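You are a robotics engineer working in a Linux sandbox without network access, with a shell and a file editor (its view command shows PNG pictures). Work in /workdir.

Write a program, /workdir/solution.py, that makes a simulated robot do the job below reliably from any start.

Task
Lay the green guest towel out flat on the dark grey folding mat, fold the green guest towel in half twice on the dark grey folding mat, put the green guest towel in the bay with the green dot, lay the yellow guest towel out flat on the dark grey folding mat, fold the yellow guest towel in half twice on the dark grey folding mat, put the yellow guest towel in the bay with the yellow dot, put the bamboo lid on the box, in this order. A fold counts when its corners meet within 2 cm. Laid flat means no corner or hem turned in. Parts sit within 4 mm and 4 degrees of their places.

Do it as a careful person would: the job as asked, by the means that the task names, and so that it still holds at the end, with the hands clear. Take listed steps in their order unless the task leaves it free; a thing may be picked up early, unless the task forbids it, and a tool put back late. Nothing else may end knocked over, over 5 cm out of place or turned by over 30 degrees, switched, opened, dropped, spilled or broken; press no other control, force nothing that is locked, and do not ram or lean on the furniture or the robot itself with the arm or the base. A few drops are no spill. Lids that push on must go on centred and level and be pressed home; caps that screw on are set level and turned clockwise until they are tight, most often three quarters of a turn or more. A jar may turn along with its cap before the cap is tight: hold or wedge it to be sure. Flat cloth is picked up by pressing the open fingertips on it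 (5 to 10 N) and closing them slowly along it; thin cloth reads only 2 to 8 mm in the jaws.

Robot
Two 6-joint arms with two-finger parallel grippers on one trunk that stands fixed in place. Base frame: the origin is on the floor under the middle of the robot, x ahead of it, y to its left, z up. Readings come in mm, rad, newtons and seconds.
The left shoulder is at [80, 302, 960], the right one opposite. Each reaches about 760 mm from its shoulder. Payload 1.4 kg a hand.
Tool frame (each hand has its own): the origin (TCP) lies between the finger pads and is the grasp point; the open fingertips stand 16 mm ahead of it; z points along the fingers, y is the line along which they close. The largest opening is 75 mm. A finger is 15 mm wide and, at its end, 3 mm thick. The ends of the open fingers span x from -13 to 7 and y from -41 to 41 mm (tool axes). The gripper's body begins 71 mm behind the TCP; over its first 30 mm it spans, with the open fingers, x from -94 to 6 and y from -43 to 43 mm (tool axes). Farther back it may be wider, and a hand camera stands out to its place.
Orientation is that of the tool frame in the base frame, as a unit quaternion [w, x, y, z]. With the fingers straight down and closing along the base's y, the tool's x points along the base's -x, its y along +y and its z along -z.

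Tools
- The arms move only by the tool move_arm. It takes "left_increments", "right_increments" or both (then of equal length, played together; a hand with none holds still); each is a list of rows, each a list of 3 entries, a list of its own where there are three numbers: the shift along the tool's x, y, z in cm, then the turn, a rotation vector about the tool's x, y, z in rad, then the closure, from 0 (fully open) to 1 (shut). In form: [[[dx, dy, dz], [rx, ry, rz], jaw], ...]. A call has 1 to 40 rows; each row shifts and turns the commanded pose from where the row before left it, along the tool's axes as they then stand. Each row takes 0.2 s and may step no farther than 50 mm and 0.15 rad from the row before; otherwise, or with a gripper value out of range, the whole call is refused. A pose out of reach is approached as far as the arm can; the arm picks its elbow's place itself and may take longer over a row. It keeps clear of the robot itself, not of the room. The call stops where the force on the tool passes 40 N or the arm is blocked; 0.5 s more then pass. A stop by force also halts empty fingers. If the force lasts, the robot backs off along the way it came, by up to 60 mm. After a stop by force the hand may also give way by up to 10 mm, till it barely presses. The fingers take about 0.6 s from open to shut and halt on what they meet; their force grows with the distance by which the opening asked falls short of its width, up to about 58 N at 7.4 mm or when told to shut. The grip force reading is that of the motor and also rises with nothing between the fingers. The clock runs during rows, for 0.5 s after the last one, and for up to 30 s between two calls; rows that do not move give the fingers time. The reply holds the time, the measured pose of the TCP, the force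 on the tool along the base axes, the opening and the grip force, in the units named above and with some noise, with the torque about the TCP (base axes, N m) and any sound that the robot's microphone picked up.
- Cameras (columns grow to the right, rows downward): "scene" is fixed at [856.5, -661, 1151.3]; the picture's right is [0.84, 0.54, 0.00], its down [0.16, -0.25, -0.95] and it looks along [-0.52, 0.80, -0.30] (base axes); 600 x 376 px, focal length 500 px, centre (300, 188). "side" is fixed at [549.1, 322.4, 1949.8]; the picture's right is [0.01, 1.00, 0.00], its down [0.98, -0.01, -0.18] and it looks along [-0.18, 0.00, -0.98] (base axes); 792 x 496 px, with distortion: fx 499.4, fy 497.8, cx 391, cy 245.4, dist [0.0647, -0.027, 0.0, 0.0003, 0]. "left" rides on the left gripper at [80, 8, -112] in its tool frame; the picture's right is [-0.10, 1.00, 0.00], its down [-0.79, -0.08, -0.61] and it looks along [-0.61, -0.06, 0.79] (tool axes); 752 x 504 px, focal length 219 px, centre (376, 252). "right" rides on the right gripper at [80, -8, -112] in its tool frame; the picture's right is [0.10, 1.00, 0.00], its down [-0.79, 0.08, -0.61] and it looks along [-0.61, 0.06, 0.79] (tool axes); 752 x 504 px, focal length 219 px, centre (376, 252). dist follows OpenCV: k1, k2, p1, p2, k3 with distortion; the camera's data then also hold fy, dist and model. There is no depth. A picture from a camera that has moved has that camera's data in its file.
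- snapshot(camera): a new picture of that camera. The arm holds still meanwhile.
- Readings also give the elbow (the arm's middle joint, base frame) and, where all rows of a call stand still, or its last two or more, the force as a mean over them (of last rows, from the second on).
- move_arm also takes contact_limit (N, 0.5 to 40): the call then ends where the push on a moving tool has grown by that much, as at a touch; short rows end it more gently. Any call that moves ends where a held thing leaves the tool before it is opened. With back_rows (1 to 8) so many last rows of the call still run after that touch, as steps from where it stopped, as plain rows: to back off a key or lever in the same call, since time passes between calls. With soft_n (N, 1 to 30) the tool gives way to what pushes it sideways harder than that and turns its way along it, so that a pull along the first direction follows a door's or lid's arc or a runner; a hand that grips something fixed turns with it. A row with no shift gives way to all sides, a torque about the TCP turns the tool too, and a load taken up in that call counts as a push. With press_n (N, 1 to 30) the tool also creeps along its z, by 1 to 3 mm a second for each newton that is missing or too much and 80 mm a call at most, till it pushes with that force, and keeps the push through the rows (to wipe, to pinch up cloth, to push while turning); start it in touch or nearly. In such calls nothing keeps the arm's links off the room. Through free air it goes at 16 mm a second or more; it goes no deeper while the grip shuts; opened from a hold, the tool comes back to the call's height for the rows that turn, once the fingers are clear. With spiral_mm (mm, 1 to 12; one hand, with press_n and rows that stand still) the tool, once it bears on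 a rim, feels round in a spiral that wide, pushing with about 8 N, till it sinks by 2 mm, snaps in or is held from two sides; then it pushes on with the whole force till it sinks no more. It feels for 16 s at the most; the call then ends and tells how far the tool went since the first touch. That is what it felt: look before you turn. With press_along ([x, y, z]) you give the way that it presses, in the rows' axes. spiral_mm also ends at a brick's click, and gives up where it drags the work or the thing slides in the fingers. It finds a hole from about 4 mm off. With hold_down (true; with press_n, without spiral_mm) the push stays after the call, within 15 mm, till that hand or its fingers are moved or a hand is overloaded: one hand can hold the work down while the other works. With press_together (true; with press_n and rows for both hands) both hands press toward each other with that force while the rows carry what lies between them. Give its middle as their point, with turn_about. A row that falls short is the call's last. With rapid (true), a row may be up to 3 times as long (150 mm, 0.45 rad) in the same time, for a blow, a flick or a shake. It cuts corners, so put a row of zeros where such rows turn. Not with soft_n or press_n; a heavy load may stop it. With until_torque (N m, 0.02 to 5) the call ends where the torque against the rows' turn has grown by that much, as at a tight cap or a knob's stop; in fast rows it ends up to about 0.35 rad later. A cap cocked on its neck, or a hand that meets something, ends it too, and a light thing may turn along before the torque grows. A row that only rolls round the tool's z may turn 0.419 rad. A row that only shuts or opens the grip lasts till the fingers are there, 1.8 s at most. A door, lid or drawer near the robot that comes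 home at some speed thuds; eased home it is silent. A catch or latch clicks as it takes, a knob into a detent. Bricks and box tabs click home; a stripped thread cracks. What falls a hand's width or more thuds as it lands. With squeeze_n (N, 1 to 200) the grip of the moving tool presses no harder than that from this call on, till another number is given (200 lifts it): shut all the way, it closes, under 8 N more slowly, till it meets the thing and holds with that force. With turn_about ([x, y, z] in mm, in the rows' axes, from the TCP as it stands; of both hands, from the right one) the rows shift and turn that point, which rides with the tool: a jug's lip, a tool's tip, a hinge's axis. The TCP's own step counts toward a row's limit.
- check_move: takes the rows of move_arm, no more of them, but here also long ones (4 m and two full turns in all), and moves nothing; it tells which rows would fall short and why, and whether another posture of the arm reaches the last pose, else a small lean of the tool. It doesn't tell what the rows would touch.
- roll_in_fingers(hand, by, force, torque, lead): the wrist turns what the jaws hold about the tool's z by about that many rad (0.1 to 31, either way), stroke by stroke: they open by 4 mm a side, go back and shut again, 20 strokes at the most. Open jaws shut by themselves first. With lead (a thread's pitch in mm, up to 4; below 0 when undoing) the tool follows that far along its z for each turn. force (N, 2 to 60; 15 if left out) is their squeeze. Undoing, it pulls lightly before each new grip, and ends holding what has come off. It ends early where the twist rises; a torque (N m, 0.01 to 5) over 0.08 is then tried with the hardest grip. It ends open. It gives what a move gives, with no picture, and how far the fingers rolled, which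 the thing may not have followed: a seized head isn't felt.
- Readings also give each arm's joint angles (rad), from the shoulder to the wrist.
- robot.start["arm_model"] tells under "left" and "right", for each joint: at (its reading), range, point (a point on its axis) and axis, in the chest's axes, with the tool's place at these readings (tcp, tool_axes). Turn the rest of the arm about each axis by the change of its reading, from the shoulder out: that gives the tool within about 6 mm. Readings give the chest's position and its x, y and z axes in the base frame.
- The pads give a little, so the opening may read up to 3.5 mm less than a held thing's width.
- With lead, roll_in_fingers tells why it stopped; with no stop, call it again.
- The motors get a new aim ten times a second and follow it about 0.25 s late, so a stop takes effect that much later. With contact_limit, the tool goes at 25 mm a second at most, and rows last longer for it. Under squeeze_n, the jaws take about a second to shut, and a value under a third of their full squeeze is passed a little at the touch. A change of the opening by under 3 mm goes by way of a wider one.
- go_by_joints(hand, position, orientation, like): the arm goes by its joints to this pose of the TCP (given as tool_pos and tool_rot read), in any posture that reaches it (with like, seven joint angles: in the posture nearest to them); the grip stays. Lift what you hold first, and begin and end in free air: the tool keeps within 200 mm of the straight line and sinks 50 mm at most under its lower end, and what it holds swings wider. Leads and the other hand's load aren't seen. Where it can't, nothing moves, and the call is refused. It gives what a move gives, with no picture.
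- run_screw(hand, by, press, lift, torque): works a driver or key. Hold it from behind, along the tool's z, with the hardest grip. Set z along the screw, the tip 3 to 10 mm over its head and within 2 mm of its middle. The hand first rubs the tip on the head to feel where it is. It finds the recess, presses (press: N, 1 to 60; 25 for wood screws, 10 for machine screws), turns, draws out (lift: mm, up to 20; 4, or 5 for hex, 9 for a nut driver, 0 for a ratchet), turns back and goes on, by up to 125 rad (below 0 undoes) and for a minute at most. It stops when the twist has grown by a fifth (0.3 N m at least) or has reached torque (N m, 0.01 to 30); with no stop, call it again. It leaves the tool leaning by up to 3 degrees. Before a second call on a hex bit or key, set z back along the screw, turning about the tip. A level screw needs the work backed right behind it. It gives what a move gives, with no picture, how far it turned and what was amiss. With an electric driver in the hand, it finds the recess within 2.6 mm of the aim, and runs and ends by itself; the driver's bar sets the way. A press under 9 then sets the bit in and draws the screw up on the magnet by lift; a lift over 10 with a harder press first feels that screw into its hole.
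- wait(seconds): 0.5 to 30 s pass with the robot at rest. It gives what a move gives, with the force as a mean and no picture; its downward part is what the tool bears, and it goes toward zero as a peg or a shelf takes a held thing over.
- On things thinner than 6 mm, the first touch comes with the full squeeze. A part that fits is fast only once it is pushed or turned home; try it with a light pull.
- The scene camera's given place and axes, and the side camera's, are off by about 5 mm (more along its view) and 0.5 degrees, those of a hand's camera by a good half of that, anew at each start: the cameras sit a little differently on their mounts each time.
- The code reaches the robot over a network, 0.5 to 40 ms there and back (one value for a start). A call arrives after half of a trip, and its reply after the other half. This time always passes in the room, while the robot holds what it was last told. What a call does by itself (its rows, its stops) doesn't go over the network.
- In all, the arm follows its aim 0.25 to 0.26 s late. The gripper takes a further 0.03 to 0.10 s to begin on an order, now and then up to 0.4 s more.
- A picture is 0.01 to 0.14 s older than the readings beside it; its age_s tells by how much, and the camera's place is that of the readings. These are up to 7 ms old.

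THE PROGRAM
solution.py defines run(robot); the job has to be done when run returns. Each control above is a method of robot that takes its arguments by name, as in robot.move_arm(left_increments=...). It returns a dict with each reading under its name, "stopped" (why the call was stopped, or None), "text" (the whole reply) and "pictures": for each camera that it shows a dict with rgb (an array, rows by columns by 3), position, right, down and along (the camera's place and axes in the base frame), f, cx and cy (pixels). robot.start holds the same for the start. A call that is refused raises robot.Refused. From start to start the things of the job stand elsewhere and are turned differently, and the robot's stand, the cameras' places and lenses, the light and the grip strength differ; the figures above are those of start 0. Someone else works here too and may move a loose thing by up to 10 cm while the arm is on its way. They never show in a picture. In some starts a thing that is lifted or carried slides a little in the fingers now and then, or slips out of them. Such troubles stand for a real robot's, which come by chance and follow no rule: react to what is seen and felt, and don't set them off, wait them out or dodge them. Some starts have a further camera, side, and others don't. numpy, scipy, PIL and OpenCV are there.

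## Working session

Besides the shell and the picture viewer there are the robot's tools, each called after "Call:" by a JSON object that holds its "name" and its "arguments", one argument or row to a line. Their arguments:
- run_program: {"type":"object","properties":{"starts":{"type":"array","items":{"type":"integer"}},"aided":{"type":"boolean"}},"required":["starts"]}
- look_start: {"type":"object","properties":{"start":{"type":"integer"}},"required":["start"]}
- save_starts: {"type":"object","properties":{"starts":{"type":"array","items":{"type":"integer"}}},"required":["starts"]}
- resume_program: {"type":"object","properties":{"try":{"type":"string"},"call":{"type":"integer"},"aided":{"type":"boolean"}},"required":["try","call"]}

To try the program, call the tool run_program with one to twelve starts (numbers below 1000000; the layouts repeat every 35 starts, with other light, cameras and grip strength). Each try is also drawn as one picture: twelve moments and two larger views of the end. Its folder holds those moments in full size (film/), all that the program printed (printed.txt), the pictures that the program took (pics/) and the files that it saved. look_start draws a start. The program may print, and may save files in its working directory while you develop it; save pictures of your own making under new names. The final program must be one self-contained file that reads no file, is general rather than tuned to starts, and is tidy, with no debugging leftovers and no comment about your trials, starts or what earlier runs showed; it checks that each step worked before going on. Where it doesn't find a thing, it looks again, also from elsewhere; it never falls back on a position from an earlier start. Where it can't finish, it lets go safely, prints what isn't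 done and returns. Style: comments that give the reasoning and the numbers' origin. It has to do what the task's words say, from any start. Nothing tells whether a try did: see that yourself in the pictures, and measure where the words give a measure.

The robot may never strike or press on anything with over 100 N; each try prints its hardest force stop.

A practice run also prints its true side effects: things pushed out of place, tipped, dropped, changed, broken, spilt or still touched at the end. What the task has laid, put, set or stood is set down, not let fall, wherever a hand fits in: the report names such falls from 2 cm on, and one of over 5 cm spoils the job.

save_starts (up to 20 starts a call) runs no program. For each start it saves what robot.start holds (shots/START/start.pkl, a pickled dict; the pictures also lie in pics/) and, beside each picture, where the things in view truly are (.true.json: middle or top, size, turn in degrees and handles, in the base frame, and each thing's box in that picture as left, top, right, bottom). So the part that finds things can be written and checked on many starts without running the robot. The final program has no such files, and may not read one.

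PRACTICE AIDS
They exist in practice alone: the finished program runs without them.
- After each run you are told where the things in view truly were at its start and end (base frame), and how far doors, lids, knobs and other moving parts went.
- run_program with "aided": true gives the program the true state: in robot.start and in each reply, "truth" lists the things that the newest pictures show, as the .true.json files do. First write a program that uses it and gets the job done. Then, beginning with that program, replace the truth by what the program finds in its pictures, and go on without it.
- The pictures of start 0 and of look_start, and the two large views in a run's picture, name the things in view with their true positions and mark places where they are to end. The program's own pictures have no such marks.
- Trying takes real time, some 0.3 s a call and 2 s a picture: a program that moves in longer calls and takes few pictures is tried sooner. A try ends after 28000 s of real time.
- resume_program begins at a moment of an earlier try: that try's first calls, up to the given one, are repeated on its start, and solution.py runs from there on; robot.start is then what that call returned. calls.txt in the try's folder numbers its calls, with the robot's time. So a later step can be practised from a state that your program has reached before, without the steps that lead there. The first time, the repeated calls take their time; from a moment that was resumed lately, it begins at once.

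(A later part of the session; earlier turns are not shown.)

```bash
cd /workdir && for s in 118 121 127; do echo == $s; grep -E "SHAPE|trouble|TAKE|ROOM|strip side" runs/065_start$s/log.txt | cut -c1-170 | sed -e 's/far-left-near-right//' | sed -n '4,60p'; done
```

```text
== 118
[339/97.8] SHAPE 3 #71 green area 0.99 whole open 0.92 top 766  [249, 223, 257, 249] diag 347 344 at [1, 14]
[359/110.1] SHAPE 4 #83 green area 1.07 whole open 1.0 top 749  [258, 260, 258, 256] diag 361 368 at [-3, 22]
[446/148.1]    strip side 1 L [0.0, 0.1] R [0.0, -1.5] uneven 17.04 tol 19
[519/180.7]    trouble the towel's corners lie 20 mm apart
[634/220.3] SHAPE 5 #166 green area 0.67 whole open 0.64 top 769 at [-31, 31]
[765/265.1] SHAPE 6 #195 green area 0.90 whole open 0.82 top 767  [251, 211, 260, 231] diag 325 349 at [1, 0]
[789/275.9] SHAPE 7 #205 green area 0.94 whole open 0.85 top 758  [258, 215, 260, 232] diag 338 346 at [30, 17]
[809/286.6] SHAPE 8 #215 green area 0.96 whole open 0.9 top 758  [258, 227, 260, 239] diag 348 348 at [8, 2]
[834/298.9] SHAPE 9 #227 green area 0.98 whole open 0.91 top 755  [260, 233, 258, 238] diag 345 356 at [0, 9]
[856/309.6] SHAPE 10 #237 green area 0.97 whole open 0.9 top 758  [262, 232, 260, 233] diag 349 350 at [13, 19]
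[878/323.7] SHAPE 11 #248 green area 0.97 whole open 0.9 top 757  [259, 233, 259, 235] diag 349 349 at [3, 0]
[1003/368.7] SHAPE 12 #274 green area 1.04 whole open 0.98 top 757  [259, 257, 225, 251] diag 345 356 at [0, -14]
[1020/378.6] SHAPE 13 #284 green area 1.04 whole open 0.98 top 757  [259, 256, 227, 251] diag 346 355 at [-11, -30]
[1037/391.3] SHAPE 14 #294 green area 1.07 whole open 1.0 top 748  [258, 260, 251, 253] diag 367 356 at [1, -7]
[1126/433.7]    strip side 1 L [5.7, -9.2] R [5.7, 5.6] uneven 13.24 tol 19
[1285/495.9]    trouble the towel's corners have come apart in the bay
[1287/498.3] TAKE OUT
[1380/522.5] SHAPE 15 #390 green area 0.58 whole open 0.52 top 786 at [-6, 6]
[1525/569.2] SHAPE 16 #419 green area 0.98 PART open 0.92 top 767  [248, 204, 249, 259] diag 349 328 at [-4, 38]
[1547/581.6] SHAPE 17 #429 green area 1.02 whole open 0.96 top 774  [258, 215, 251, 259] diag 359 335 at [2, 4]
[1572/593.5] SHAPE 18 #440 green area 1.04 whole open 0.97 top 760  [257, 231, 256, 258] diag 358 350 at [-16, 16]
[1591/604.2] SHAPE 19 #450 green area 1.07 whole open 1.0 top 750  [257, 256, 254, 260] diag 357 371 at [-3, 2]
[1611/614.2] SHAPE 20 #461 green area 1.07 whole open 1.0 top 750  [257, 258, 256, 261] diag 360 371 at [-3, 2]
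[1629/623.5] SHAPE 21 #471 green area 1.07 whole open 1.0 top 750  [258, 258, 257, 261] diag 361 370 at [-3, 2]
[1646/633.5] SHAPE 22 #482 green area 1.07 whole open 1.0 top 750  [258, 258, 257, 262] diag 361 371 at [-3, 2]
[1664/643.4] SHAPE 23 #493 green area 1.07 whole open 1.0 top 750  [257, 257, 257, 261] diag 360 370 at [-3, 2]
[1761/681.1] SHAPE 24 #524 green area 1.03 whole open 0.97 top 750  [259, 255, 246, 256] diag 359 360 at [14, -3]
[1780/691.5] SHAPE 25 #535 green area 1.06 whole open 1.0 top 750  [259, 259, 255, 256] diag 366 363 at [12, -5]
[1857/729.9]    strip side 1 L [1.3, -9.6] R [1.3, -8.2] uneven 17.3 tol 19
[1925/763.5]    trouble the towel's corners lie 23 mm apart
[1966/778.5]    trouble a move ended early: stopped in row 9 (left hand): the held thing left the tool; the commanded pose is now the measured one
[1973/783.2] SHAPE 26 #606 green area 0.31 whole open 0.29 top 773 at [36, 9]
[2075/819.7] SHAPE 27 #627 green area 0.35 whole open 0.34 top 780 at [-55, -35]
[2181/854.6] SHAPE 28 #649 green area 0.37 whole open 0.34 top 775 at [56, -48]
[2208/867.3]    trouble a move ended early: stopped in row 4 (left hand): the held thing left the tool; the commanded pose is now the measured one
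[2218/873.0] SHAPE 29 #665 green area 0.38 whole open 0.35 top 775 at [58, -48]
[2288/898.9] SHAPE 30 #681 green area 0.46 whole open 0.44 top 797 at [-33, 22]
[2417/941.3] SHAPE 31 #709 green area 0.76 whole open 0.71 top 757 at [-1, 2]
[2542/987.7] SHAPE 32 #741 green area 1.03 whole open 0.97 top 750  [248, 257, 259, 258] diag 366 358 at [0, 14]
[2562/998.6] SHAPE 33 #751 green area 1.07 whole open 1.0 top 750  [259, 261, 260, 258] diag 365 369 at [5, 11]
[2655/1037.1]    strip side 1 L [10.2, -28.3] R [10.2, 7.7] uneven 30.11 tol 19
[2655/1037.1]    trouble the towel's corners lie 30 mm apart
[2777/1080.8] SHAPE 34 #807 green area 1.04 whole open 0.95 top 748  [254, 255, 260, 254] diag 364 360 at [2, 2]
[2875/1122.0]    strip side 1 L [0.4, -12.9] R [0.4, 2.5] uneven 16.79 tol 19
== 121
[208/63.5] ROOM #54 yellow area 0.41 depth 25.0
[232/76.2] SHAPE 3 #65 green area 0.43 whole open 0.41 top 794 at [85, 49]
[333/109.2] SHAPE 4 #87 green area 1.01 whole open 0.94 top 768  [238, 240, 257, 249] diag 338 357 at [0, 18]
[350/119.5] SHAPE 5 #97 green area 1.05 whole open 0.98 top 749  [254, 250, 256, 248] diag 358 356 at [4, 20]
[368/130.1] SHAPE 6 #108 green area 1.06 whole open 1.0 top 748  [256, 253, 256, 256] diag 358 364 at [9, 18]
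[476/171.0]    strip side 1 L [-2.9, 0.6] R [-2.9, 1.7] uneven 19.34 tol 19
[476/171.0]    trouble the towel's corners lie 19 mm apart
[570/203.8] SHAPE 7 #159 green area 1.05 whole open 0.99 top 749  [256, 254, 259, 253] diag 361 362 at [1, 2]
[688/244.5]    strip side 1 L [7.1, -15.9] R [7.1, 7.2] uneven 17.44 tol 19
[889/312.9]    trouble the towel's corners have come apart in the bay
[892/315.5] TAKE OUT
[976/341.5] SHAPE 8 #252 green area 0.42 whole open 0.41 top 782 at [-55, 57]
[1080/377.1] SHAPE 9 #273 green area 0.37 whole open 0.36 top 793 at [50, -5]
[1185/410.1] SHAPE 10 #299 green area 0.41 whole open 0.41 top 791 at [-64, 22]
[1365/463.4] SHAPE 11 #329 green area 0.34 whole open 0.34 top 795 at [-72, -45]
[1465/493.6] SHAPE 12 #352 green area 0.38 whole open 0.35 top 783 at [51, -28]
[1589/531.1] SHAPE 13 #376 green area 0.89 whole open 0.85 top 763 at [-39, -12]
[1718/575.3] SHAPE 14 #405 green area 0.87 whole open 0.82 top 772 at [18, -10]
[1812/609.8]    trouble the towel is not in the fingers
[1823/615.4] SHAPE 15 #434 green area 0.87 whole open 0.81 top 779 at [1, -11]
[1977/666.0] SHAPE 16 #509 green area 0.87 whole open 0.81 top 781 at [3, -6]
[2049/698.3] SHAPE 17 #537 green area 0.94 whole open 0.89 top 762 at [8, 15]
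[2139/733.8] SHAPE 18 #563 green area 0.86 whole open 0.81 top 776 at [-9, -12]
[2248/771.1] SHAPE 19 #587 green area 0.76 whole open 0.71 top 771 at [24, 24]
[2330/798.6] SHAPE 20 #611 green area 0.95 whole open 0.9 top 768 at [-9, 17]
[2463/838.7] SHAPE 21 #638 green area 0.92 whole open 0.89 top 777 at [16, 21]
[2559/876.0] SHAPE 22 #666 green area 0.96 whole open 0.91 top 769  [256, 256, 207, 255] diag 350 338 at [11, -14]
[2574/885.2]    trouble the green towel does not lie flat
[2582/889.6] SHAPE 23 #679 green area 0.96 whole open 0.92 top 769  [259, 258, 203, 256] diag 340 349 at [-2, 9]
[2601/902.3] SHAPE 24 #691 green area 0.96 whole open 0.92 top 769  [259, 256, 203, 258] diag 356 333 at [-15, -13]
[2621/914.3] SHAPE 25 #703 green area 0.97 whole open 0.91 top 769  [259, 258, 203, 258] diag 358 333 at [0, -2]
[2640/925.6] SHAPE 26 #714 green area 0.97 whole open 0.92 top 769  [260, 256, 203, 257] diag 344 345 at [-13, 19]
[2656/937.5] SHAPE 27 #725 green area 0.98 whole open 0.93 top 769  [259, 257, 204, 257] diag 344 345 at [-2, 3]
[2752/972.0] SHAPE 28 #751 green area 0.80 whole open 0.75 top 786 at [-10, -11]
[2852/1006.2] SHAPE 29 #779 green area 0.81 whole open 0.76 top 783  [201, 191, 255, 249] diag 312 317 at [-2, 2]
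[2881/1020.1] SHAPE 30 #794 green area 0.81 PART open 0.77 top 783 at [36, 47]
== 127
[229/68.2] ROOM #60 yellow area 0.32 depth 18.71
[252/81.6] SHAPE 3 #72 green area 0.44 whole open 0.4 top 796 at [17, 67]
[366/116.5] SHAPE 4 #96 green area 1.03 whole open 0.95 top 760 at [-1, 0]
[478/158.3] SHAPE 5 #121 green area 0.99 whole open 0.92 top 770 at [5, 1]
[557/188.4] SHAPE 6 #143 green area 1.06 whole open 0.98 top 749  [249, 259, 258, 252] diag 356 364 at [-4, 6]
[635/226.5]    strip side 1 L [4.7, -6.0] R [4.7, -5.6] uneven 13.94 tol 19
[810/295.5] SHAPE 7 #230 yellow area 0.27 PART open 0.38 top 792 at [-82, -259]
[914/333.5] SHAPE 8 #251 yellow area 0.41 whole open 0.4 top 777 at [-46, -16]
[1014/375.3] SHAPE 9 #276 yellow area 0.90 whole open 0.86 top 763 at [-29, -31]
[1101/409.4] SHAPE 10 #299 yellow area 1.02 whole open 0.97 top 752  [254, 250, 260, 248] diag 357 358 at [0, -12]
[1121/420.9] SHAPE 11 #311 yellow area 1.03 whole open 0.97 top 752  [253, 250, 260, 252] diag 360 358 at [0, -13]
[1206/458.8]    strip side 1 L [-1.4, 1.2] R [-1.4, 4.1] uneven 18.43 tol 19
[1386/521.9]    trouble the towel's corners have come apart in the bay
[1391/524.3] TAKE OUT
[1463/551.9] SHAPE 12 #402 yellow area 0.36 whole open 0.36 top 776 at [-10, 10]
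[1550/578.5] SHAPE 13 #425 yellow area 0.84 whole open 0.81 top 764 at [-3, -10]
[1655/616.2] SHAPE 14 #453 yellow area 0.94 whole open 0.87 top 763  [252, 208, 258, 246] diag 328 354 at [6, 2]
[1679/629.0] SHAPE 15 #467 yellow area 0.94 PART open 0.88 top 764  [259, 208, 257, 242] diag 334 350 at [38, 24]
[1697/640.6] SHAPE 16 #478 yellow area 0.99 whole open 0.93 top 760  [255, 220, 260, 259] diag 343 359 at [13, 4]
[1720/653.4] SHAPE 17 #492 yellow area 0.97 PART open 0.91 top 762  [257, 216, 259, 252] diag 343 353 at [40, 19]
[1737/665.1] SHAPE 18 #503 yellow area 1.02 whole open 0.95 top 762  [259, 223, 259, 257] diag 347 359 at [10, 5]
[1759/677.6] SHAPE 19 #517 yellow area 0.99 PART open 0.94 top 761  [259, 221, 258, 256] diag 344 358 at [39, 15]
[1775/689.1] SHAPE 20 #528 yellow area 1.03 whole open 0.96 top 764  [260, 229, 259, 257] diag 352 359 at [13, 5]
[1792/700.0] SHAPE 21 #539 yellow area 1.03 whole open 0.97 top 767  [260, 231, 261, 256] diag 353 359 at [8, 4]
[1813/713.2] SHAPE 22 #553 yellow area 1.03 PART open 0.98 top 761  [259, 228, 259, 255] diag 350 358 at [34, 8]
[1835/727.4] SHAPE 23 #569 yellow area 1.06 PART open 1.0 top 748  [255, 248, 259, 256] diag 361 360 at [9, 4]
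[1858/739.3] SHAPE 24 #583 yellow area 1.07 PART open 1.0 top 748  [257, 254, 260, 256] diag 361 365 at [8, 5]
[1881/753.0] SHAPE 25 #598 yellow area 1.07 PART open 1.0 top 748  [251, 252, 259, 255] diag 358 362 at [16, 8]
[1903/766.4] SHAPE 26 #613 yellow area 1.07 PART open 1.0 top 748  [255, 252, 260, 256] diag 361 363 at [10, 5]
[1914/775.3]    trouble the yellow towel does not lie flat
[1927/782.8] SHAPE 27 #630 yellow area 1.06 PART open 1.0 top 748  [251, 253, 258, 256] diag 358 362 at [21, 8]
[1947/796.1] SHAPE 28 #645 yellow area 1.07 PART open 1.0 top 748  [255, 253, 260, 256] diag 362 363 at [6, 4]
[1967/809.7] SHAPE 29 #660 yellow area 1.06 PART open 1.0 top 748  [252, 252, 260, 255] diag 358 362 at [15, 7]
[1987/822.9] SHAPE 30 #675 yellow area 1.07 PART open 1.0 top 748  [255, 252, 260, 256] diag 361 362 at [10, 5]
[2007/835.1] SHAPE 31 #689 yellow area 1.07 whole open 1.0 top 748  [256, 253, 260, 256] diag 363 363 at [3, 1]
[2026/848.8] SHAPE 32 #704 yellow area 1.06 PART open 1.0 top 748  [253, 252, 259, 255] diag 359 362 at [12, 4]
[2044/861.8] SHAPE 33 #719 yellow area 1.07 whole open 1.0 top 748  [256, 253, 260, 256] diag 362 363 at [6, 1]
[2131/899.0] SHAPE 34 #746 yellow area 1.02 whole open 0.97 top 749  [257, 248, 249, 257] diag 356 360 at [1, 0]
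[2148/909.8] SHAPE 35 #757 yellow area 1.05 whole open 0.99 top 748  [256, 260, 249, 257] diag 364 360 at [3, 1]
[2250/953.5]    strip side -1 L [-6.5, 7.8] R [-6.5, -12.6] uneven 14.21 tol 19
```

```bash
cd /workdir && for s in 131 134; do echo == $s; grep -E "SHAPE|trouble|TAKE|ROOM|strip side|FOLD|reach| mat " runs/065_start$s/log.txt | cut -c1-250 | sed -e 's/far-left-near-right//' ; done; grep -A6 "clings" runs/028_start24/log.txt runs/031_start*/log.txt -h | cut -c1-200
```

```text
== 131
[78/21.8] mat [-3.0, 11.0] -1.5 work [10.0, 105.0] 0 towel box [-0.4, 1.6] -0.03 lid [0.3, 0.8] 0.01 fits [238, 223, 74, 147, 193, 150, 88, 106, 167, 239]
[87/26.8] SHAPE 1 #23 green area 0.47 whole open 0.43 top 793 at [21, 48]
[92/29.7] ROOM #27 yellow area 0.47 depth 46.25
[220/59.6] SHAPE 2 #48 green area 0.47 whole open 0.43 top 793 at [21, 48]
[226/62.5] ROOM #52 yellow area 0.40 depth 16.25
[252/75.5] SHAPE 3 #63 green area 0.47 whole open 0.43 top 793 at [21, 48]
[336/113.4] SHAPE 4 #85 green area 1.06 whole open 0.99 top 750  [254, 255, 258, 252] diag 360 361 at [-5, 11]
[423/145.9] FOLD1 #108 green size [128.2, 256.3] filled 0.99 area 0.519 yaw -2
[439/156.5]    strip side 1 L [-2.0, 1.4] R [-2.0, -3.5] uneven 18.82 tol 19
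[498/183.2] FOLD2 #137 green size [146.0, 130.3] filled 0.98 area 0.299 yaw 0
[505/189.0]    trouble the towel's corners lie 21 mm apart
[576/216.5] SHAPE 5 #156 green area 0.49 whole open 0.47 top 789 at [-35, -39]
[673/247.1] SHAPE 6 #178 green area 0.69 whole open 0.65 top 775 at [-32, -7]
[807/294.9] SHAPE 7 #207 green area 0.96 whole open 0.89 top 764  [239, 228, 259, 253] diag 347 345 at [-2, -18]
[826/305.4] SHAPE 8 #217 green area 0.99 whole open 0.9 top 767  [253, 236, 260, 247] diag 356 348 at [14, 0]
[843/314.7] SHAPE 9 #227 green area 1.01 whole open 0.91 top 763  [250, 242, 260, 256] diag 352 361 at [7, 5]
[864/325.7] SHAPE 10 #238 green area 1.01 whole open 0.91 top 764  [248, 242, 261, 251] diag 357 353 at [16, 13]
[883/335.8] SHAPE 11 #249 green area 1.02 whole open 0.94 top 763  [253, 243, 259, 259] diag 353 365 at [12, 16]
[902/346.6] SHAPE 12 #260 green area 1.02 whole open 0.93 top 764  [250, 242, 260, 256] diag 354 359 at [22, 24]
[917/357.5] SHAPE 13 #271 green area 1.03 whole open 0.94 top 765  [252, 245, 259, 262] diag 355 364 at [6, 5]
[934/367.7] SHAPE 14 #281 green area 1.04 whole open 0.94 top 764  [252, 249, 260, 261] diag 359 363 at [17, 13]
[993/393.8] FOLD1 #303 green size [130.1, 259.0] filled 1.01 area 0.542 yaw 0
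[1006/404.2]    trouble no hand reaches an end of the strip
[1014/410.9] SHAPE 15 #315 green area 0.54 whole open 0.51 top 764 at [19, 15]
[1067/434.6] SHAPE 16 #331 green area 0.69 whole open 0.65 top 776 at [-43, -29]
[1181/481.7] SHAPE 17 #360 green area 1.05 whole open 0.98 top 749  [249, 261, 261, 251] diag 357 365 at [9, -16]
[1251/509.4] FOLD1 #384 green size [129.8, 256.3] filled 1.01 area 0.538 yaw 0
[1269/520.8]    strip side 1 L [3.9, -6.4] R [3.9, -2.0] uneven 13.94 tol 19
[1333/544.8] FOLD2 #409 green size [147.7, 131.1] filled 1.01 area 0.311 yaw 0
[1459/588.0]    trouble the towel's corners have come apart in the bay
[1461/590.5] TAKE OUT
[1529/611.6] SHAPE 18 #452 green area 0.55 whole open 0.51 top 762 at [-7, 2]
[1643/651.6] SHAPE 19 #479 green area 0.46 PART open 0.44 top 777 at [35, 53]
[1780/699.3] SHAPE 20 #512 green area 0.66 PART open 0.63 top 774 at [-45, 16]
[1875/739.3] SHAPE 21 #541 green area 1.03 whole open 0.97 top 749  [252, 253, 259, 253] diag 360 360 at [-2, 9]
[1946/772.4] FOLD1 #565 green size [127.4, 255.0] filled 1.02 area 0.530 yaw 0
[1960/783.4]    trouble no hand reaches an end of the strip
[1968/790.0] SHAPE 22 #577 green area 0.54 whole open 0.5 top 763 at [25, 18]
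[2028/816.8] SHAPE 23 #593 green area 0.41 whole open 0.39 top 773 at [-14, -37]
[2124/851.3] SHAPE 24 #617 green area 0.62 whole open 0.59 top 771 at [-40, 5]
[2215/883.2] SHAPE 25 #638 green area 0.96 whole open 0.88 top 772 at [17, -31]
[2338/923.7] SHAPE 26 #661 green area 1.05 whole open 1.0 top 751  [254, 259, 259, 254] diag 364 362 at [-7, -13]
[2426/956.4] FOLD1 #685 green size [129.1, 258.3] filled 0.98 area 0.523 yaw 0
[2444/967.7]    trouble no hand reaches an end of the strip
[2453/974.2] SHAPE 27 #697 green area 0.53 whole open 0.5 top 766 at [24, 19]
[2523/999.7] SHAPE 28 #714 green area 0.68 whole open 0.65 top 771 at [-55, -24]
[2636/1043.2] SHAPE 29 #747 green area 0.98 whole open 0.91 top 768  [212, 260, 259, 239] diag 356 328 at [2, 0]
[2652/1053.8] SHAPE 30 #757 green area 1.05 whole open 0.98 top 759  [243, 259, 258, 257] diag 357 363 at [13, -16]
[2668/1065.0] SHAPE 31 #767 green area 1.09 whole open 1.0 top 749  [257, 257, 259, 262] diag 366 366 at [27, -8]
[2747/1097.1] FOLD1 #790 green size [129.5, 259.5] filled 1.02 area 0.547 yaw -2
[2763/1108.1]    strip side 1 L [6.0, -14.7] R [6.0, -5.2] uneven 15.85 tol 19
[2821/1134.3] FOLD2 #819 green size [150.9, 129.9] filled 1.0 area 0.313 yaw 0
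[2828/1140.2]    trouble the towel's corners lie 19 mm apart
[2895/1163.9] SHAPE 32 #837 green area 0.49 whole open 0.47 top 777 at [-30, -43]
== 134
[81/21.1] mat [-1.0, -13.0] 0.0 work [-40.0, 105.0] 0 towel box [-0.3, 1.3] 0.02 lid [0.5, 1.2] -0.07 fits [219, 230, 90, 153, 188, 178, 88, 102, 182, 244]
[89/26.4] SHAPE 1 #23 green area 0.25 whole open 0.25 top 833 at [102, 86]
[95/29.4] ROOM #27 yellow area 0.45 depth 91.25
[177/47.4]    trouble the towel is not in the fingers
[195/52.6] SHAPE 2 #43 green area 0.25 whole open 0.25 top 833 at [102, 86]
[255/73.2] SHAPE 3 #58 green area 0.41 whole open 0.39 top 783 at [-25, 3]
[368/106.2] SHAPE 4 #81 green area 0.44 whole open 0.41 top 789 at [72, 0]
[452/129.6] #97 L 2 [527, 26, 777] F [-1.4, 0.5, -0.0] w 44.9 0.1 R 2 [525, -164, 772] F [-2.1, -0.3, 0.5] w 45.1 0.1 left hand out of reach, approached as far as the arm can: row 1 (row 1: the arm can't take that pose from this posture; short by 0.0
[454/130.6]    trouble a move ended early: out of reach
[465/136.4] SHAPE 5 #104 green area 0.39 whole open 0.37 top 786 at [68, 20]
[529/159.1] SHAPE 6 #120 green area 0.37 whole open 0.37 top 804 at [-64, -38]
[595/184.9] SHAPE 7 #135 green area 0.33 whole open 0.32 top 786 at [-57, -67]
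[679/214.2] SHAPE 8 #151 green area 0.38 whole open 0.37 top 786 at [-43, -5]
[758/239.3] SHAPE 9 #168 green area 0.59 whole open 0.56 top 780 at [-46, -47]
[942/282.8] #192 L 2 [328, 29, 775] F [-0.9, -0.2, 1.3] w 44.4 0.0 R 2 [328, -168, 768] F [-0.1, 0.6, 0.6] w 45.2 0.0 left hand out of reach, approached as far as the arm can: row 1 (row 1: the arm can't take that pose from this posture; short by 0.0
[945/283.7]    trouble a move ended early: out of reach
[957/289.1] SHAPE 10 #199 green area 0.53 whole open 0.51 top 771 at [-47, -5]
[1038/322.8] SHAPE 11 #221 green area 0.75 whole open 0.7 top 757 at [2, 31]
[1129/357.5] #245 L 2 [516, 50, 775] F [-1.9, 0.3, 0.2] w 45.4 0.0 R 2 [520, -179, 765] F [-0.1, 0.1, 0.3] w 45.1 0.2 left hand out of reach, approached as far as the arm can: row 1 (row 1: the arm can't take that pose from this posture; short by 0.0
[1131/358.4]    trouble a move ended early: out of reach
[1145/364.9] SHAPE 12 #252 green area 1.01 whole open 0.94 top 758  [249, 259, 258, 217] diag 356 339 at [0, -16]
[1168/376.6] SHAPE 13 #263 green area 1.03 whole open 0.96 top 757  [260, 259, 256, 220] diag 357 346 at [29, -28]
[1191/388.4] SHAPE 14 #274 green area 1.03 whole open 0.96 top 758  [262, 259, 245, 216] diag 346 347 at [64, -35]
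[1219/402.8] SHAPE 15 #289 green area 1.06 whole open 1.0 top 747  [254, 259, 257, 251] diag 358 364 at [9, -1]
[1232/411.8]    trouble the green towel does not lie flat
[1240/416.7] SHAPE 16 #302 green area 1.07 whole open 1.0 top 747  [255, 261, 257, 255] diag 362 366 at [9, -1]
[1259/427.2] SHAPE 17 #313 green area 1.07 whole open 1.0 top 747  [256, 261, 257, 253] diag 362 365 at [9, -1]
[1279/438.0] SHAPE 18 #324 green area 1.07 whole open 1.0 top 747  [257, 261, 256, 255] diag 363 365 at [9, -1]
[1407/474.8] SHAPE 19 #353 green area 1.06 whole open 1.0 top 749  [260, 250, 253, 257] diag 358 364 at [10, 16]
[1485/502.9] FOLD1 #378 green size [129.8, 256.6] filled 1.02 area 0.542 yaw 0
[1498/513.0]    strip side -1 L [-7.7, 2.7] R [-7.7, -13.3] uneven 15.36 tol 19
[1562/539.3] FOLD2 #406 green size [141.1, 127.8] filled 1.01 area 0.292 yaw -2
[1698/584.2]    trouble the towel's corners have come apart in the bay
[1700/586.5] TAKE OUT
[1778/611.4] SHAPE 20 #458 green area 0.42 whole open 0.4 top 794 at [-17, 14]
[1862/649.6] SHAPE 21 #479 green area 0.51 whole open 0.49 top 771 at [-6, -12]
[1959/685.8] SHAPE 22 #499 green area 0.81 whole open 0.76 top 758  [193, 259, 188, 265] diag 320 328 at [9, 8]
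[1982/698.8] SHAPE 23 #511 green area 0.81 whole open 0.77 top 755  [195, 259, 192, 266] diag 328 324 at [-17, -29]
[2002/712.9] SHAPE 24 #521 green area 0.82 whole open 0.77 top 755  [193, 261, 191, 268] diag 328 326 at [0, -5]
[2020/724.4] SHAPE 25 #532 green area 0.82 whole open 0.77 top 755  [194, 260, 191, 266] diag 323 329 at [-32, 35]
[2039/736.3] SHAPE 26 #543 green area 0.82 whole open 0.78 top 755  [193, 262, 195, 268] diag 324 333 at [0, 3]
[2151/787.3] SHAPE 27 #574 green area 1.04 whole open 0.98 top 749  [253, 249, 260, 254] diag 360 359 at [-2, -13]
[2241/816.1] FOLD1 #595 green size [129.1, 261.0] filled 0.99 area 0.536 yaw 0
[2258/826.7]    strip side -1 L [-9.5, 9.5] R [-9.5, -19.0] uneven 21.22 tol 19
[2258/826.7]    trouble the towel's corners lie 21 mm apart
[2410/871.9] SHAPE 28 #631 green area 1.03 whole open 0.98 top 748  [251, 248, 260, 256] diag 360 358 at [0, 0]
[2427/883.0] SHAPE 29 #643 green area 1.05 whole open 1.0 top 748  [254, 257, 259, 259] diag 363 365 at [-1, 1]
[2518/912.8] FOLD1 #665 green size [130.0, 258.9] filled 1.01 area 0.545 yaw -1
[2534/923.3]    strip side -1 L [-11.5, 8.3] R [-11.5, -17.2] uneven 20.67 tol 19
[2534/923.3]    trouble the towel's corners lie 21 mm apart
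[2686/970.0] SHAPE 30 #698 green area 1.01 whole open 0.95 top 757 at [3, 0]
[2834/1019.9] SHAPE 31 #728 green area 0.99 whole open 0.92 top 759  [209, 250, 258, 258] diag 358 331 at [0, -10]
[2855/1031.3] SHAPE 32 #738 green area 1.03 whole open 0.96 top 756  [217, 259, 257, 262] diag 358 345 at [24, -35]
[2875/1043.9] SHAPE 33 #750 green area 1.02 whole open 0.97 top 755  [218, 257, 255, 263] diag 357 346 at [44, -61]
[2894/1056.7] SHAPE 34 #761 green area 1.07 whole open 1.0 top 747  [253, 258, 260, 253] diag 359 366 at [5, -4]
[14/132.1]    trouble the towel clings to the right hand
[21/135.2] #84 L 10 [333, 36, 941] F [0.6, -2.4, 0.3] w 75.1 0.0 R 10 [404, -63, 1048] F [0.0, -0.5, -0.8] w 3.2 33.4
[27/137.3] #85 L 8 [428, -58, 905] F [-1.3, 1.4, 0.1] w 75.1 0.0
[37/139.7] #86 L 2 [428, -58, 904] F [0.1, 0.0, 0.7] w 7.8 38.0
[45/140.8] #87 R 1 [403, -63, 1048] F [-0.3, 0.1, -0.9] w 75.1 0.0
[73/146.4] #88 L 22 [405, 76, 979] F [3.0, -35.2, -1.0] w 4.6 54.6 R 22 [380, -172, 974] F [-2.5, 33.2, 1.8] w 74.0 0.1
[80/148.2] #89 L 5 [430, -70, 938] F [-1.1, -0.1, 0.4] w 4.6 55.0
--
[252/82.7]    trouble the towel clings to the right hand
[269/95.3] SHAPE 2 #64 green area 0.88 whole open 0.83 top 768
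[269/95.3]    choice 0.7 c0:31 c1:32
[315/109.1]    pinch ('l', 4.2, 56.9) ('r', 3.5, 56.9)
[351/115.7]    taut 227.18 255.0
[385/125.2] SHAPE 3 #81 green area 1.01 whole open 0.95 top 761
[385/125.2]    choice 0.52 c2:28 c3:32
--
[1061/346.4]    trouble the towel clings to the right hand
[1077/359.5] SHAPE 10 #214 yellow area 0.73 whole open 0.71 top 781
[1077/359.5]    choice 0.42 c0:35 c3:33
[1101/371.4]    pinch ('l', 3.5, 39.5) ('r', 4.3, 55.2)
[1136/379.7]    taut 203.87 235.0
[1170/391.5] SHAPE 11 #232 yellow area 1.01 whole open 0.97 top 751 sides [256, 247, 247, 246] diag 350 354
[1212/410.9]    pinch ('l', 7.0, 7.5) ('r', 4.6, 39.4)
--
[608/210.3]    trouble the towel clings to the right hand
[622/222.4] SHAPE 10 #143 green area 0.83 whole open 0.79 top 775
[622/222.4]    choice 0.45 c3:33 c0:34
[664/237.5]    pinch ('l', 3.9, 35.0) ('r', 4.2, 52.9)
[686/243.1]    taut 212.49 235.0
[714/252.6] SHAPE 11 #159 green area 0.98 whole open 0.93 top 761 sides [243, 245, 258, 223] diag 332 354
[735/262.6] SHAPE 12 #167 green area 1.03 whole open 0.98 top 757
```

```bash
cd /workdir && cat sw.py; python sw.py 065 064 063 | cut -c1-240
```

```text
import re,glob,sys,numpy as np
def vals(l): return [np.array(eval(x)) for x in re.findall(r'(\[[-\d, ]+\])',l.split(']',1)[1])[:3]]
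for d in sorted(sum((glob.glob('runs/'+p+'*') for p in sys.argv[1:]),[])):
    if not glob.glob(d+'/log.txt'): continue
    F=O=P=None
    for l in open(d+'/log.txt'):
        if re.search(r' F2 +e',l): F=vals(l); xy=re.search(r'XY (\d+)',l)[1]
        elif ' stow ' in l: st=l.split('stow')[1].strip()
        elif ' pinch ' in l: P=re.findall(r"'[lr]', ([\d.]+)",l)
        elif 'over bay' in l and ' e ' in l: O=vals(l)
        elif re.search(r' stowed +e',l) and F:
            S=vals(l); de=S[0]-F[0]; dn=S[1]-F[1]
            print(d[5:].replace('_start','/').ljust(7),xy,'->',re.search(r'XY (\d+)',l)[1],'e',F[0],'d',de-de[1],'n',F[1],'d',dn-dn[1],'z',S[2],'w',P,st[:5],st.split(']')[-1],re.findall(r'\[.*?\]',st)[2] if st.count('[')>2 else '')
063/20  19 -> 31 e [ -2   2  -2 -16] d [20  0  3  3] n [ 5 -5  1  4] d [ 0  0 -8 -4] z [ 9 18 24 28] w ['10.6'] left   21.51 [1.0, 0.0, 0.0]
063/3   14 -> 12 e [-2  2  8 -5] d [-2  0 -4 -3] n [ 5 -5  0 -4] d [-4  0 -2 -2] z [ 9 18 26 29] w ['8.6'] left   21.62 [1.0, -0.0, 0.0]
063/71  15 -> 14 e [ -1   1   4 -11] d [ 6  0 -1  2] n [ 0  0  0 -3] d [ 0  0  3 -1] z [13 18 24 37] w ['8.8'] left   19.04 [1.0, 0.0, 0.0]
063/75  16 -> 16 e [-6  6  5 -3] d [ 0  0 -7 -7] n [ 6 -6  5 -3] d [-2  0  0 -1] z [ 9  9 19 30] w ['9.3'] left   21.09 [1.0, -0.0, 0.0]
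063/75  18 -> 28 e [ -1   1   0 -17] d [16  0  3  5] n [ 1 -1  2 -1] d [-2  0 -7 -6] z [ 9 18 28 33] w ['10.5'] left   20.89 [1.0, -0.0, 0.0]
063/80  15 -> 22 e [ -1   1  -3 -14] d [-4  0 -3 -7] n [ 2 -2  1  0] d [-4  0 -2  0] z [ 9 19 23 29] w ['7.8'] left   20.06 [1.0, 0.0, 0.0]
064/20  64 -> 140 e [ -7   7 -13 -26] d [-106    0    0   -3] n [ 29 -29  19  26] d [14  0 -9 -6] z [34 13 12 19] w ['9.0'] left   18.91 [1.0, 0.2, 0.0]
065/107 19 -> 17 e [ 0  0 19  6] d [ 2  0 -4 -6] n [ 1 -1  0 -5] d [-4  0  7  6] z [11 16 21 30] w ['7.9'] left   20.68 [1.0, 0.1, 0.0]
065/107 19 -> 29 e [ 7 -7 -2 -5] d [  2   0 -10 -12] n [-7  7 10  5] d [4 0 4 5] z [ 9  9 22 27] w ['8.4'] left   18.62 [1.0, -0.0, 0.0]
065/107 16 -> 22 e [ -3   3   1 -11] d [-10   0  -5  -6] n [ 5 -5  5  2] d [-6  0 -2  2] z [ 9  9 21 30] w ['8.4'] left   19.18 [1.0, -0.0, 0.0]
065/107 20 -> 18 e [-4  4  9 16] d [ -2   0 -10  -4] n [ 6 -6 -5  3] d [0 0 2 2] z [ 9 11 36 21] w ['10.3'] left   19.69 [1.0, -0.0, 0.0]
065/118 14 -> 28 e [-3  3 10  3] d [-4  0  5  0] n [ 4 -4  0 -2] d [ 8  0 -5  0] z [ 9 23 32 43] w ['8.2'] left   18.91 [1.0, 0.0, 0.0]
065/121 25 -> 28 e [ -3   3  -2 -14] d [-4  0 -6 -4] n [ 7 -7 15 11] d [4 0 1 1] z [12 18 16 34] w ['8.8'] left   18.7 [1.0, 0.1, 0.0]
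065/125 16 -> 158 e [-2  2 13  2] d [-150    0   -7   -6] n [ 1 -1  8  4] d [26  0  3  5] z [51  9 14 22] w ['6.9'] left   20.12 [1.0, 0.0, 0.0]
065/125 14 -> 18 e [ -2   2   4 -10] d [ 2  0 -1 -2] n [ 5 -5  4  2] d [ 2  0 -3  4] z [10 21 28 37] w ['9.2'] left   20.11 [1.0, 0.0, 0.0]
065/127 18 -> 18 e [ -2   2   2 -14] d [6 0 3 3] n [ 3 -3 -1  7] d [-8  0 -4 -4] z [ 9 21 28 29] w ['8.1'] left   22.18 [1.0, -0.0, 0.0]
065/127 30 -> 32 e [  2  -2   5 -12] d [18  0  3  6] n [-9  9 17 17] d [ 6  0  0 -1] z [ 9  9 18 27] w ['9.3'] left   17.86 [1.0, -0.1, 0.0]
065/127 15 -> 16 e [-3  3 10 -3] d [-2  0  0 -4] n [ 6 -6  3 -2] d [-4  0 -4  0] z [ 9 15 24 33] w ['10.2'] left   19.08 [1.0, -0.1, 0.0]
065/131 19 -> 22 e [ -2   2   3 -15] d [-6  0 -4 -3] n [ 2 -2  1  7] d [-2  0 -2  1] z [ 9 11 18 25] w ['8.2'] left   21.53 [1.0, 0.0, 0.0]
065/134 14 -> 15 e [-3  3  2 -5] d [6 0 1 5] n [ 6 -6  1 -1] d [ 2  0 -1 -2] z [34 24 31 41] w ['10.9'] right  15.91 [1.0, -0.0, 0.0]
065/136 15 -> 20 e [  1  -1   3 -12] d [-4  0 -6 -8] n [ 4 -4  4  2] d [ 0  0 -2 -1] z [10 15 22 32] w ['10.2'] left   20.05 [1.0, -0.0, 0.0]
065/136 18 -> 32 e [ -2   2  -5 -16] d [ -2   0 -11 -14] n [ 4 -4  8  0] d [ 0  0 -6 -4] z [ 9 13 22 28] w ['10.2'] left   19.78 [1.0, 0.0, 0.0]
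065/136 17 -> 18 e [ -3   3   3 -13] d [-2  0 -5 -2] n [ 7 -7  4  1] d [ 0  0 -2 -5] z [ 9 13 22 30] w ['10.6'] left   19.93 [1.0, -0.0, 0.0]
065/138 11 -> 16 e [-2  2  2 -8] d [-2  0 -3 -2] n [ 3 -3  5  0] d [ 4  0 -4 -8] z [11 20 30 35] w ['9.0'] left   19.39 [1.0, 0.0, 0.0]
065/138 19 -> 18 e [-5  5 -1 -7] d [0 0 3 4] n [ 7 -7  6  8] d [ 2  0 -8 -7] z [ 9 13 23 31] w ['9.5'] left   18.95 [1.0, 0.0, 0.0]
```

```bash
cd /workdir && for s in 107 118 121 125 127 131 134 136 138; do echo == $s; grep -E "^\S+ +(F2|over bay|stowed|stow |STOWED|CHECK (bay|stack)|strip:|end |pinch 66)" runs/065_start$s/log.txt | cut -d' ' -f2- | cut -c1-190; done
```

```text
== 107
   end left way 1 flap 40.45 moved 180.32 z 30.39
   strip: L2-L1 [0, -3] L3-L4 [1, 6]
   F2       e [0, 0, 19, 6] n [1, -1, 0, -5] z [5, 11, 19, 24] XY 19 top 51
CHECK stack #146 seen 15 only 14 true 19 tol 19 out 12
   stow left -0.15 [0.0, 0.0, -1.0] [0.0, 0.0, -1.0] [1.0, 0.1, 0.0] 20.68
   pinch 66.0 [('l', 7.9)]
   over bay e [5, -5, -15, -16] n [1, -1, 6, -10] z [190, 197, 212, 225] XY 24 top 225
   stowed   e [1, -1, 14, -1] n [-1, 1, 9, 3] z [11, 16, 21, 30] XY 17 top 44
STOWED #166 off bay (e,n) [-3.3, -3.4] box moved [-2.9, -2.4]
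CHECK bay #169 seen 17 only 17 true 17 tol 22 out 12
   end left way 1 flap 40.88 moved 180.69 z 31.86
   strip: L2-L1 [-13, 13] L3-L4 [-15, 7]
   F2       e [7, -7, -2, -5] n [-7, 7, 10, 5] z [3, 3, 16, 23] XY 19 top 37
CHECK stack #361 seen 18 only 17 true 19 tol 19 out 12
   stow left -0.1 [0.0, 0.0, -1.0] [0.1, -0.0, -1.0] [1.0, -0.0, 0.0] 18.62
   pinch 66.0 [('l', 8.4)]
   over bay e [1, -1, -5, -8] n [-4, 4, 8, 0] z [194, 199, 225, 229] XY 14 top 229
   stowed   e [8, -8, -13, -18] n [-5, 5, 12, 8] z [9, 9, 22, 27] XY 29 top 42
STOWED #385 off bay (e,n) [-0.5, -4.1] box moved [-2.9, -1.1]
CHECK bay #388 seen 31 only 31 true 29 tol 22 out 12
   end left way 1 flap 42.24 moved 177.72 z 30.39
   strip: L2-L1 [5, -10] L3-L4 [-8, 8]
   F2       e [-3, 3, 1, -11] n [5, -5, 5, 2] z [4, 8, 20, 31] XY 16 top 33
CHECK stack #534 seen 12 only 12 true 16 tol 19 out 12
   stow left -0.1 [0.0, 0.0, -1.0] [0.1, -0.0, -1.0] [1.0, -0.0, 0.0] 19.18
   pinch 66.0 [('l', 8.4)]
   over bay e [5, -5, -9, -12] n [1, -1, 2, -2] z [192, 195, 224, 220] XY 18 top 224
   stowed   e [-8, 8, 1, -12] n [2, -2, 6, 7] z [9, 9, 21, 30] XY 22 top 44
STOWED #552 off bay (e,n) [-2.6, -2.8] box moved [-2.9, -1.8]
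CHECK bay #555 seen 22 only 22 true 22 tol 22 out 12
   end left way 1 flap 37.78 moved 194.5 z 30.49
   strip: L2-L1 [8, -12] L3-L4 [4, -12]
   F2       e [-4, 4, 9, 16] n [6, -6, -5, 3] z [3, 7, 23, 17] XY 20 top 38
CHECK stack #703 seen 15 only 13 true 20 tol 19 out 12
   stow left -0.1 [0.0, 0.0, -1.0] [0.1, -0.0, -1.0] [1.0, -0.0, 0.0] 19.69
   pinch 66.0 [('l', 10.3)]
   over bay e [5, -5, -19, -20] n [3, -3, -14, 4] z [187, 188, 223, 218] XY 30 top 223
   stowed   e [-5, 5, 0, 13] n [6, -6, -3, 5] z [9, 11, 36, 21] XY 18 top 44
STOWED #723 off bay (e,n) [-5.7, -1.9] box moved [-3.0, -0.9]
CHECK bay #726 seen 18 only 18 true 18 tol 22 out 12
== 118
   end left way 1 flap 41.98 moved 186.29 z 30.49
   strip: L2-L1 [0, 5] L3-L4 [0, 13]
   F2       e [0, 0, 15, 3] n [-2, 2, 2, -13] z [5, 11, 18, 22] XY 20 top 54
CHECK stack #141 seen 20 only 20 true 20 tol 19 out 12
   end left way 1 flap 41.41 moved 184.16 z 28.85
   strip: L2-L1 [6, -8] L3-L4 [-5, 4]
   F2       e [-3, 3, 10, 3] n [4, -4, 0, -2] z [3, 8, 17, 24] XY 14 top 37
CHECK stack #349 seen 14 only 14 true 14 tol 19 out 12
   stow left -0.17 [0.0, 0.0, -1.0] [0.0, 0.0, -1.0] [1.0, 0.0, 0.0] 18.91
   pinch 66.0 [('l', 8.2)]
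   over bay e [7, -7, -13, -14] n [3, -3, 3, -13] z [185, 185, 200, 215] XY 26 top 215
   stowed   e [-5, 5, 17, 5] n [8, -8, -9, -6] z [9, 23, 32, 43] XY 28 top 46
STOWED #368 off bay (e,n) [-11.2, 4.7] box moved [-1.4, -0.2]
CHECK bay #371 seen 28 only 28 true 28 tol 22 out 12
   end left way 1 flap 41.27 moved 183.09 z 29.29
   strip: L2-L1 [-3, -9] L3-L4 [-2, -9]
   F2       e [1, -1, 11, -9] n [5, -5, -5, 6] z [4, 11, 17, 25] XY 22 top 38
CHECK stack #590 seen 23 only 23 true 22 tol 19 out 12
   end left way 1 flap 40.02 moved 191.16 z 30.72
== 121
   end left way 1 flap 41.54 moved 187.51 z 30.66
   strip: L2-L1 [7, -15] L3-L4 [-5, 6]
   F2       e [-3, 3, -2, -14] n [7, -7, 15, 11] z [7, 10, 12, 24] XY 25 top 65
CHECK stack #213 seen 17 only 13 true 25 tol 19 out 12
   stow left -0.16 [0.0, 0.0, -1.0] [0.0, 0.0, -1.0] [1.0, 0.1, 0.0] 18.7
   pinch 66.0 [('l', 8.8)]
   over bay e [-1, 1, -1, -7] n [8, -8, 16, 7] z [196, 208, 199, 211] XY 23 top 218
   stowed   e [-5, 5, -6, -16] n [9, -9, 14, 10] z [12, 18, 16, 34] XY 28 top 55
STOWED #232 off bay (e,n) [-10.1, -8.7] box moved [-1.0, -0.8]
CHECK bay #235 seen 40 only 40 true 28 tol 22 out 12
== 125
   end left way 1 flap 37.89 moved 190.03 z 31.13
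   strip: L2-L1 [2, -1] L3-L4 [-2, 5]
   F2       e [-2, 2, 13, 2] n [1, -1, 8, 4] z [3, 9, 17, 24] XY 16 top 41
CHECK stack #212 seen 13 only 13 true 16 tol 19 out 12
   stow left -0.17 [0.0, 0.0, -1.0] [0.0, 0.0, -1.0] [1.0, 0.0, 0.0] 20.12
   pinch 66.0 [('l', 6.9)]
   over bay e [-37, 37, 20, 19] n [29, -29, -6, -19] z [42, 185, 205, 220] XY 93 top 220
   stowed   e [-77, 77, 81, 71] n [14, -14, -2, -4] z [51, 9, 14, 22] XY 158 top 66
STOWED #231 off bay (e,n) [-24.0, 4.1] box moved [-2.3, -0.8]
CHECK bay #234 seen 9 only 9 true 158 tol 22 out 12
   end left way 1 flap 41.59 moved 187.81 z 28.44
   strip: L2-L1 [3, -11] L3-L4 [-5, 2]
   F2       e [-2, 2, 4, -10] n [5, -5, 4, 2] z [3, 8, 17, 22] XY 14 top 37
CHECK stack #393 seen 15 only 15 true 14 tol 19 out 12
   stow left 0.2 [0.0, 0.0, -1.0] [0.4, -0.1, -0.9] [1.0, 0.0, 0.0] 20.11
   pinch 66.0 [('l', 9.2)]
   over bay e [4, -4, -5, -10] n [2, -2, -2, -17] z [203, 206, 221, 227] XY 24 top 228
   stowed   e [-1, 1, 2, -13] n [6, -6, 0, 5] z [10, 21, 28, 37] XY 18 top 49
STOWED #413 off bay (e,n) [-8.5, 9.1] box moved [-2.3, -0.9]
CHECK bay #416 seen 19 only 19 true 18 tol 22 out -45
== 127
   end left way 1 flap 38.58 moved 188.0 z 29.44
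   strip: L2-L1 [6, -8] L3-L4 [-4, -5]
   F2       e [-2, 2, 2, -14] n [3, -3, -1, 7] z [3, 12, 22, 22] XY 18 top 37
CHECK stack #200 seen 17 only 16 true 18 tol 19 out 12
   stow left -0.03 [0.1, 0.0, -1.0] [0.1, -0.0, -1.0] [1.0, -0.0, 0.0] 22.18
   pinch 66.0 [('l', 8.1)]
   over bay e [4, -4, -7, -11] n [0, 0, 3, 5] z [186, 197, 208, 209] XY 16 top 212
   stowed   e [1, -1, 2, -14] n [-1, 1, -1, 7] z [9, 21, 28, 29] XY 18 top 47
STOWED #219 off bay (e,n) [-3.3, -6.6] box moved [-1.9, 3.4]
CHECK bay #222 seen 19 only 19 true 18 tol 22 out 12
   end left way 1 flap 39.91 moved 180.33 z 30.28
   strip: L2-L1 [-3, 18] L3-L4 [2, -1]
   F2       e [2, -2, 5, -12] n [-9, 9, 17, 17] z [5, 5, 14, 17] XY 30 top 30
CHECK stack #364 seen 17 only 17 true 30 tol 19 out 12
   stow left -0.01 [0.1, -0.0, -1.0] [0.1, -0.0, -1.0] [1.0, -0.1, 0.0] 17.86
   pinch 66.0 [('l', 9.3)]
   over bay e [1, -1, -4, -9] n [-8, 8, 18, 13] z [188, 201, 219, 217] XY 26 top 222
   stowed   e [11, -11, -1, -15] n [-6, 6, 14, 13] z [9, 9, 18, 27] XY 32 top 43
STOWED #383 off bay (e,n) [-6.1, -7.7] box moved [-1.8, 3.3]
CHECK bay #386 seen 35 only 35 true 32 tol 22 out 12
   end right way -1 flap 41.29 moved 182.17 z 29.7
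   strip: L2-L1 [6, -12] L3-L4 [-4, 7]
   F2       e [-3, 3, 10, -3] n [6, -6, 3, -2] z [3, 8, 16, 25] XY 15 top 43
CHECK stack #816 seen 13 only 13 true 15 tol 19 out 12
   stow left 0.9 [0.6, -0.0, -0.8] [0.4, 0.1, -0.9] [1.0, -0.1, 0.0] 19.08
   pinch 66.0 [('l', 10.2)]
   over bay e [1, -1, -24, -29] n [3, -3, 6, 3] z [177, 185, 222, 214] XY 30 top 235
   stowed   e [-4, 4, 11, -6] n [4, -4, 1, 0] z [9, 15, 24, 33] XY 16 top 48
STOWED #835 off bay (e,n) [10.3, -9.4] box moved [1.7, -1.3]
CHECK bay #838 seen 17 only 17 true 16 tol 22 out 12
== 131
   end left way 1 flap 40.83 moved 181.52 z 30.02
   strip: L2-L1 [-3, 0] L3-L4 [3, -4]
   F2       e [1, -1, 7, -15] n [0, 0, 2, 7] z [6, 11, 20, 25] XY 22 top 45
CHECK stack #140 seen 21 only 21 true 22 tol 19 out 12
   end left way 1 flap 41.49 moved 187.2 z 31.01
   strip: L2-L1 [5, -7] L3-L4 [-4, -3]
   F2       e [-2, 2, 3, -15] n [2, -2, 1, 7] z [3, 12, 18, 20] XY 19 top 38
CHECK stack #412 seen 17 only 16 true 19 tol 19 out 12
   stow left -0.03 [0.1, -0.0, -1.0] [0.1, -0.0, -1.0] [1.0, 0.0, 0.0] 21.53
   pinch 66.0 [('l', 8.2)]
   over bay e [2, -2, -4, -10] n [0, 0, -8, 1] z [192, 196, 209, 218] XY 13 top 223
   stowed   e [-5, 5, 2, -15] n [1, -1, 0, 9] z [9, 11, 18, 25] XY 22 top 48
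STOWED #431 off bay (e,n) [-1.5, -3.7] box moved [-1.1, 2.3]
CHECK bay #434 seen 23 only 23 true 22 tol 22 out 12
   end left way 1 flap 40.9 moved 184.54 z 29.8
   strip: L2-L1 [5, -13] L3-L4 [-8, -5]
   F2       e [-1, 1, 2, -15] n [5, -5, 2, 8] z [5, 9, 16, 26] XY 21 top 33
CHECK stack #822 seen 19 only 14 true 21 tol 19 out 12
== 134
   end right way -1 flap 39.41 moved 191.39 z 30.61
   strip: L2-L1 [6, -12] L3-L4 [-5, 2]
   F2       e [-3, 3, 2, -5] n [6, -6, 1, -1] z [5, 8, 13, 24] XY 14 top 35
CHECK stack #409 seen 12 only 7 true 14 tol 19 out 12
   stow right 0.63 [0.0, 0.0, -1.0] [0.6, 0.1, -0.8] [1.0, -0.0, 0.0] 15.91
   pinch 66.0 [('r', 10.9)]
   over bay e [2, -2, 1, -1] n [7, -7, -10, -29] z [203, 205, 215, 225] XY 37 top 225
   stowed   e [0, 0, 0, -3] n [7, -7, -1, -4] z [34, 24, 31, 41] XY 15 top 59
STOWED #435 off bay (e,n) [1.9, 12.9] box moved [1.1, 1.9]
CHECK bay #438 seen 22 only 22 true 15 tol 22 out 12
== 136
   end left way 1 flap 41.29 moved 186.63 z 31.02
   strip: L2-L1 [0, -9] L3-L4 [-3, 5]
   F2       e [1, -1, 3, -12] n [4, -4, 4, 2] z [3, 10, 17, 27] XY 15 top 40
CHECK stack #182 seen 14 only 14 true 15 tol 19 out 12
   stow left -0.18 [0.0, 0.0, -1.0] [0.0, 0.0, -1.0] [1.0, -0.0, 0.0] 20.05
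   pinch 66.0 [('l', 10.2)]
   over bay e [4, -4, -6, -13] n [3, -3, 1, -5] z [187, 200, 224, 217] XY 19 top 224
   stowed   e [-1, 1, -1, -18] n [4, -4, 2, 1] z [10, 15, 22, 32] XY 20 top 50
STOWED #201 off bay (e,n) [-3.8, -1.9] box moved [-1.5, 3.1]
CHECK bay #204 seen 21 only 21 true 20 tol 22 out 12
   end left way 1 flap 42.51 moved 182.06 z 31.23
   strip: L2-L1 [3, -8] L3-L4 [-6, 12]
   F2       e [-2, 2, -5, -16] n [4, -4, 8, 0] z [3, 7, 15, 25] XY 18 top 35
CHECK stack #400 seen 16 only 16 true 18 tol 19 out 12
   stow left -0.18 [0.0, 0.0, -1.0] [0.0, 0.0, -1.0] [1.0, 0.0, 0.0] 19.78
   pinch 66.0 [('l', 10.2)]
   over bay e [2, -2, -7, -11] n [3, -3, 3, -6] z [185, 194, 222, 217] XY 16 top 222
   stowed   e [-3, 3, -15, -29] n [4, -4, 2, -4] z [9, 13, 22, 28] XY 32 top 44
STOWED #419 off bay (e,n) [1.2, -0.7] box moved [-1.4, 3.3]
CHECK bay #422 seen 34 only 34 true 32 tol 22 out 12
   end left way 1 flap 46.42 moved 176.93 z 29.07
   strip: L2-L1 [5, -14] L3-L4 [-6, 10]
   F2       e [-3, 3, 3, -13] n [7, -7, 4, 1] z [3, 8, 16, 22] XY 17 top 42
CHECK stack #759 seen 17 only 17 true 17 tol 19 out 12
   stow left -0.17 [0.0, 0.0, -1.0] [0.0, 0.0, -1.0] [1.0, -0.0, 0.0] 19.93
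   pinch 66.0 [('l', 10.6)]
   over bay e [3, -3, -5, -11] n [5, -5, 5, -7] z [180, 190, 200, 216] XY 18 top 216
   stowed   e [-4, 4, -1, -14] n [7, -7, 2, -4] z [9, 13, 22, 30] XY 18 top 47
STOWED #780 off bay (e,n) [4.2, -0.7] box moved [-1.5, 3.2]
CHECK bay #783 seen 17 only 17 true 18 tol 22 out 12
== 138
   end left way 1 flap 39.19 moved 189.64 z 30.23
   strip: L2-L1 [4, -8] L3-L4 [-3, 7]
   F2       e [-2, 2, 2, -8] n [3, -3, 5, 0] z [5, 9, 17, 27] XY 11 top 40
CHECK stack #135 seen 12 only 12 true 11 tol 19 out 12
   stow left -0.17 [0.0, 0.0, -1.0] [0.0, 0.0, -1.0] [1.0, 0.0, 0.0] 19.39
   pinch 66.0 [('l', 9.0)]
   over bay e [3, -3, -7, -9] n [5, -5, -1, -6] z [183, 211, 223, 219] XY 17 top 223
   stowed   e [-3, 3, 0, -9] n [5, -5, -1, -10] z [11, 20, 30, 35] XY 16 top 48
STOWED #154 off bay (e,n) [-9.0, -3.5] box moved [-2.1, -0.5]
CHECK bay #157 seen 16 only 16 true 16 tol 22 out 12
   end left way 1 flap 38.74 moved 191.34 z 30.48
   strip: L2-L1 [8, -14] L3-L4 [-10, -1]
   F2       e [-5, 5, -1, -7] n [7, -7, 6, 8] z [3, 9, 15, 25] XY 19 top 28
CHECK stack #343 seen 14 only 7 true 19 tol 19 out 12
   stow left 0.05 [0.0, 0.0, -1.0] [0.2, -0.0, -1.0] [1.0, 0.0, 0.0] 18.95
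   pinch 66.0 [('l', 9.5)]
   over bay e [9, -9, -10, -16] n [3, -3, -1, 1] z [187, 192, 220, 219] XY 25 top 220
   stowed   e [-5, 5, 2, -3] n [8, -8, -3, 0] z [9, 13, 23, 31] XY 18 top 36
STOWED #362 off bay (e,n) [-7.1, -6.2] box moved [-2.0, -0.2]
CHECK bay #365 seen 6 only 6 true 18 tol 22 out 0
```

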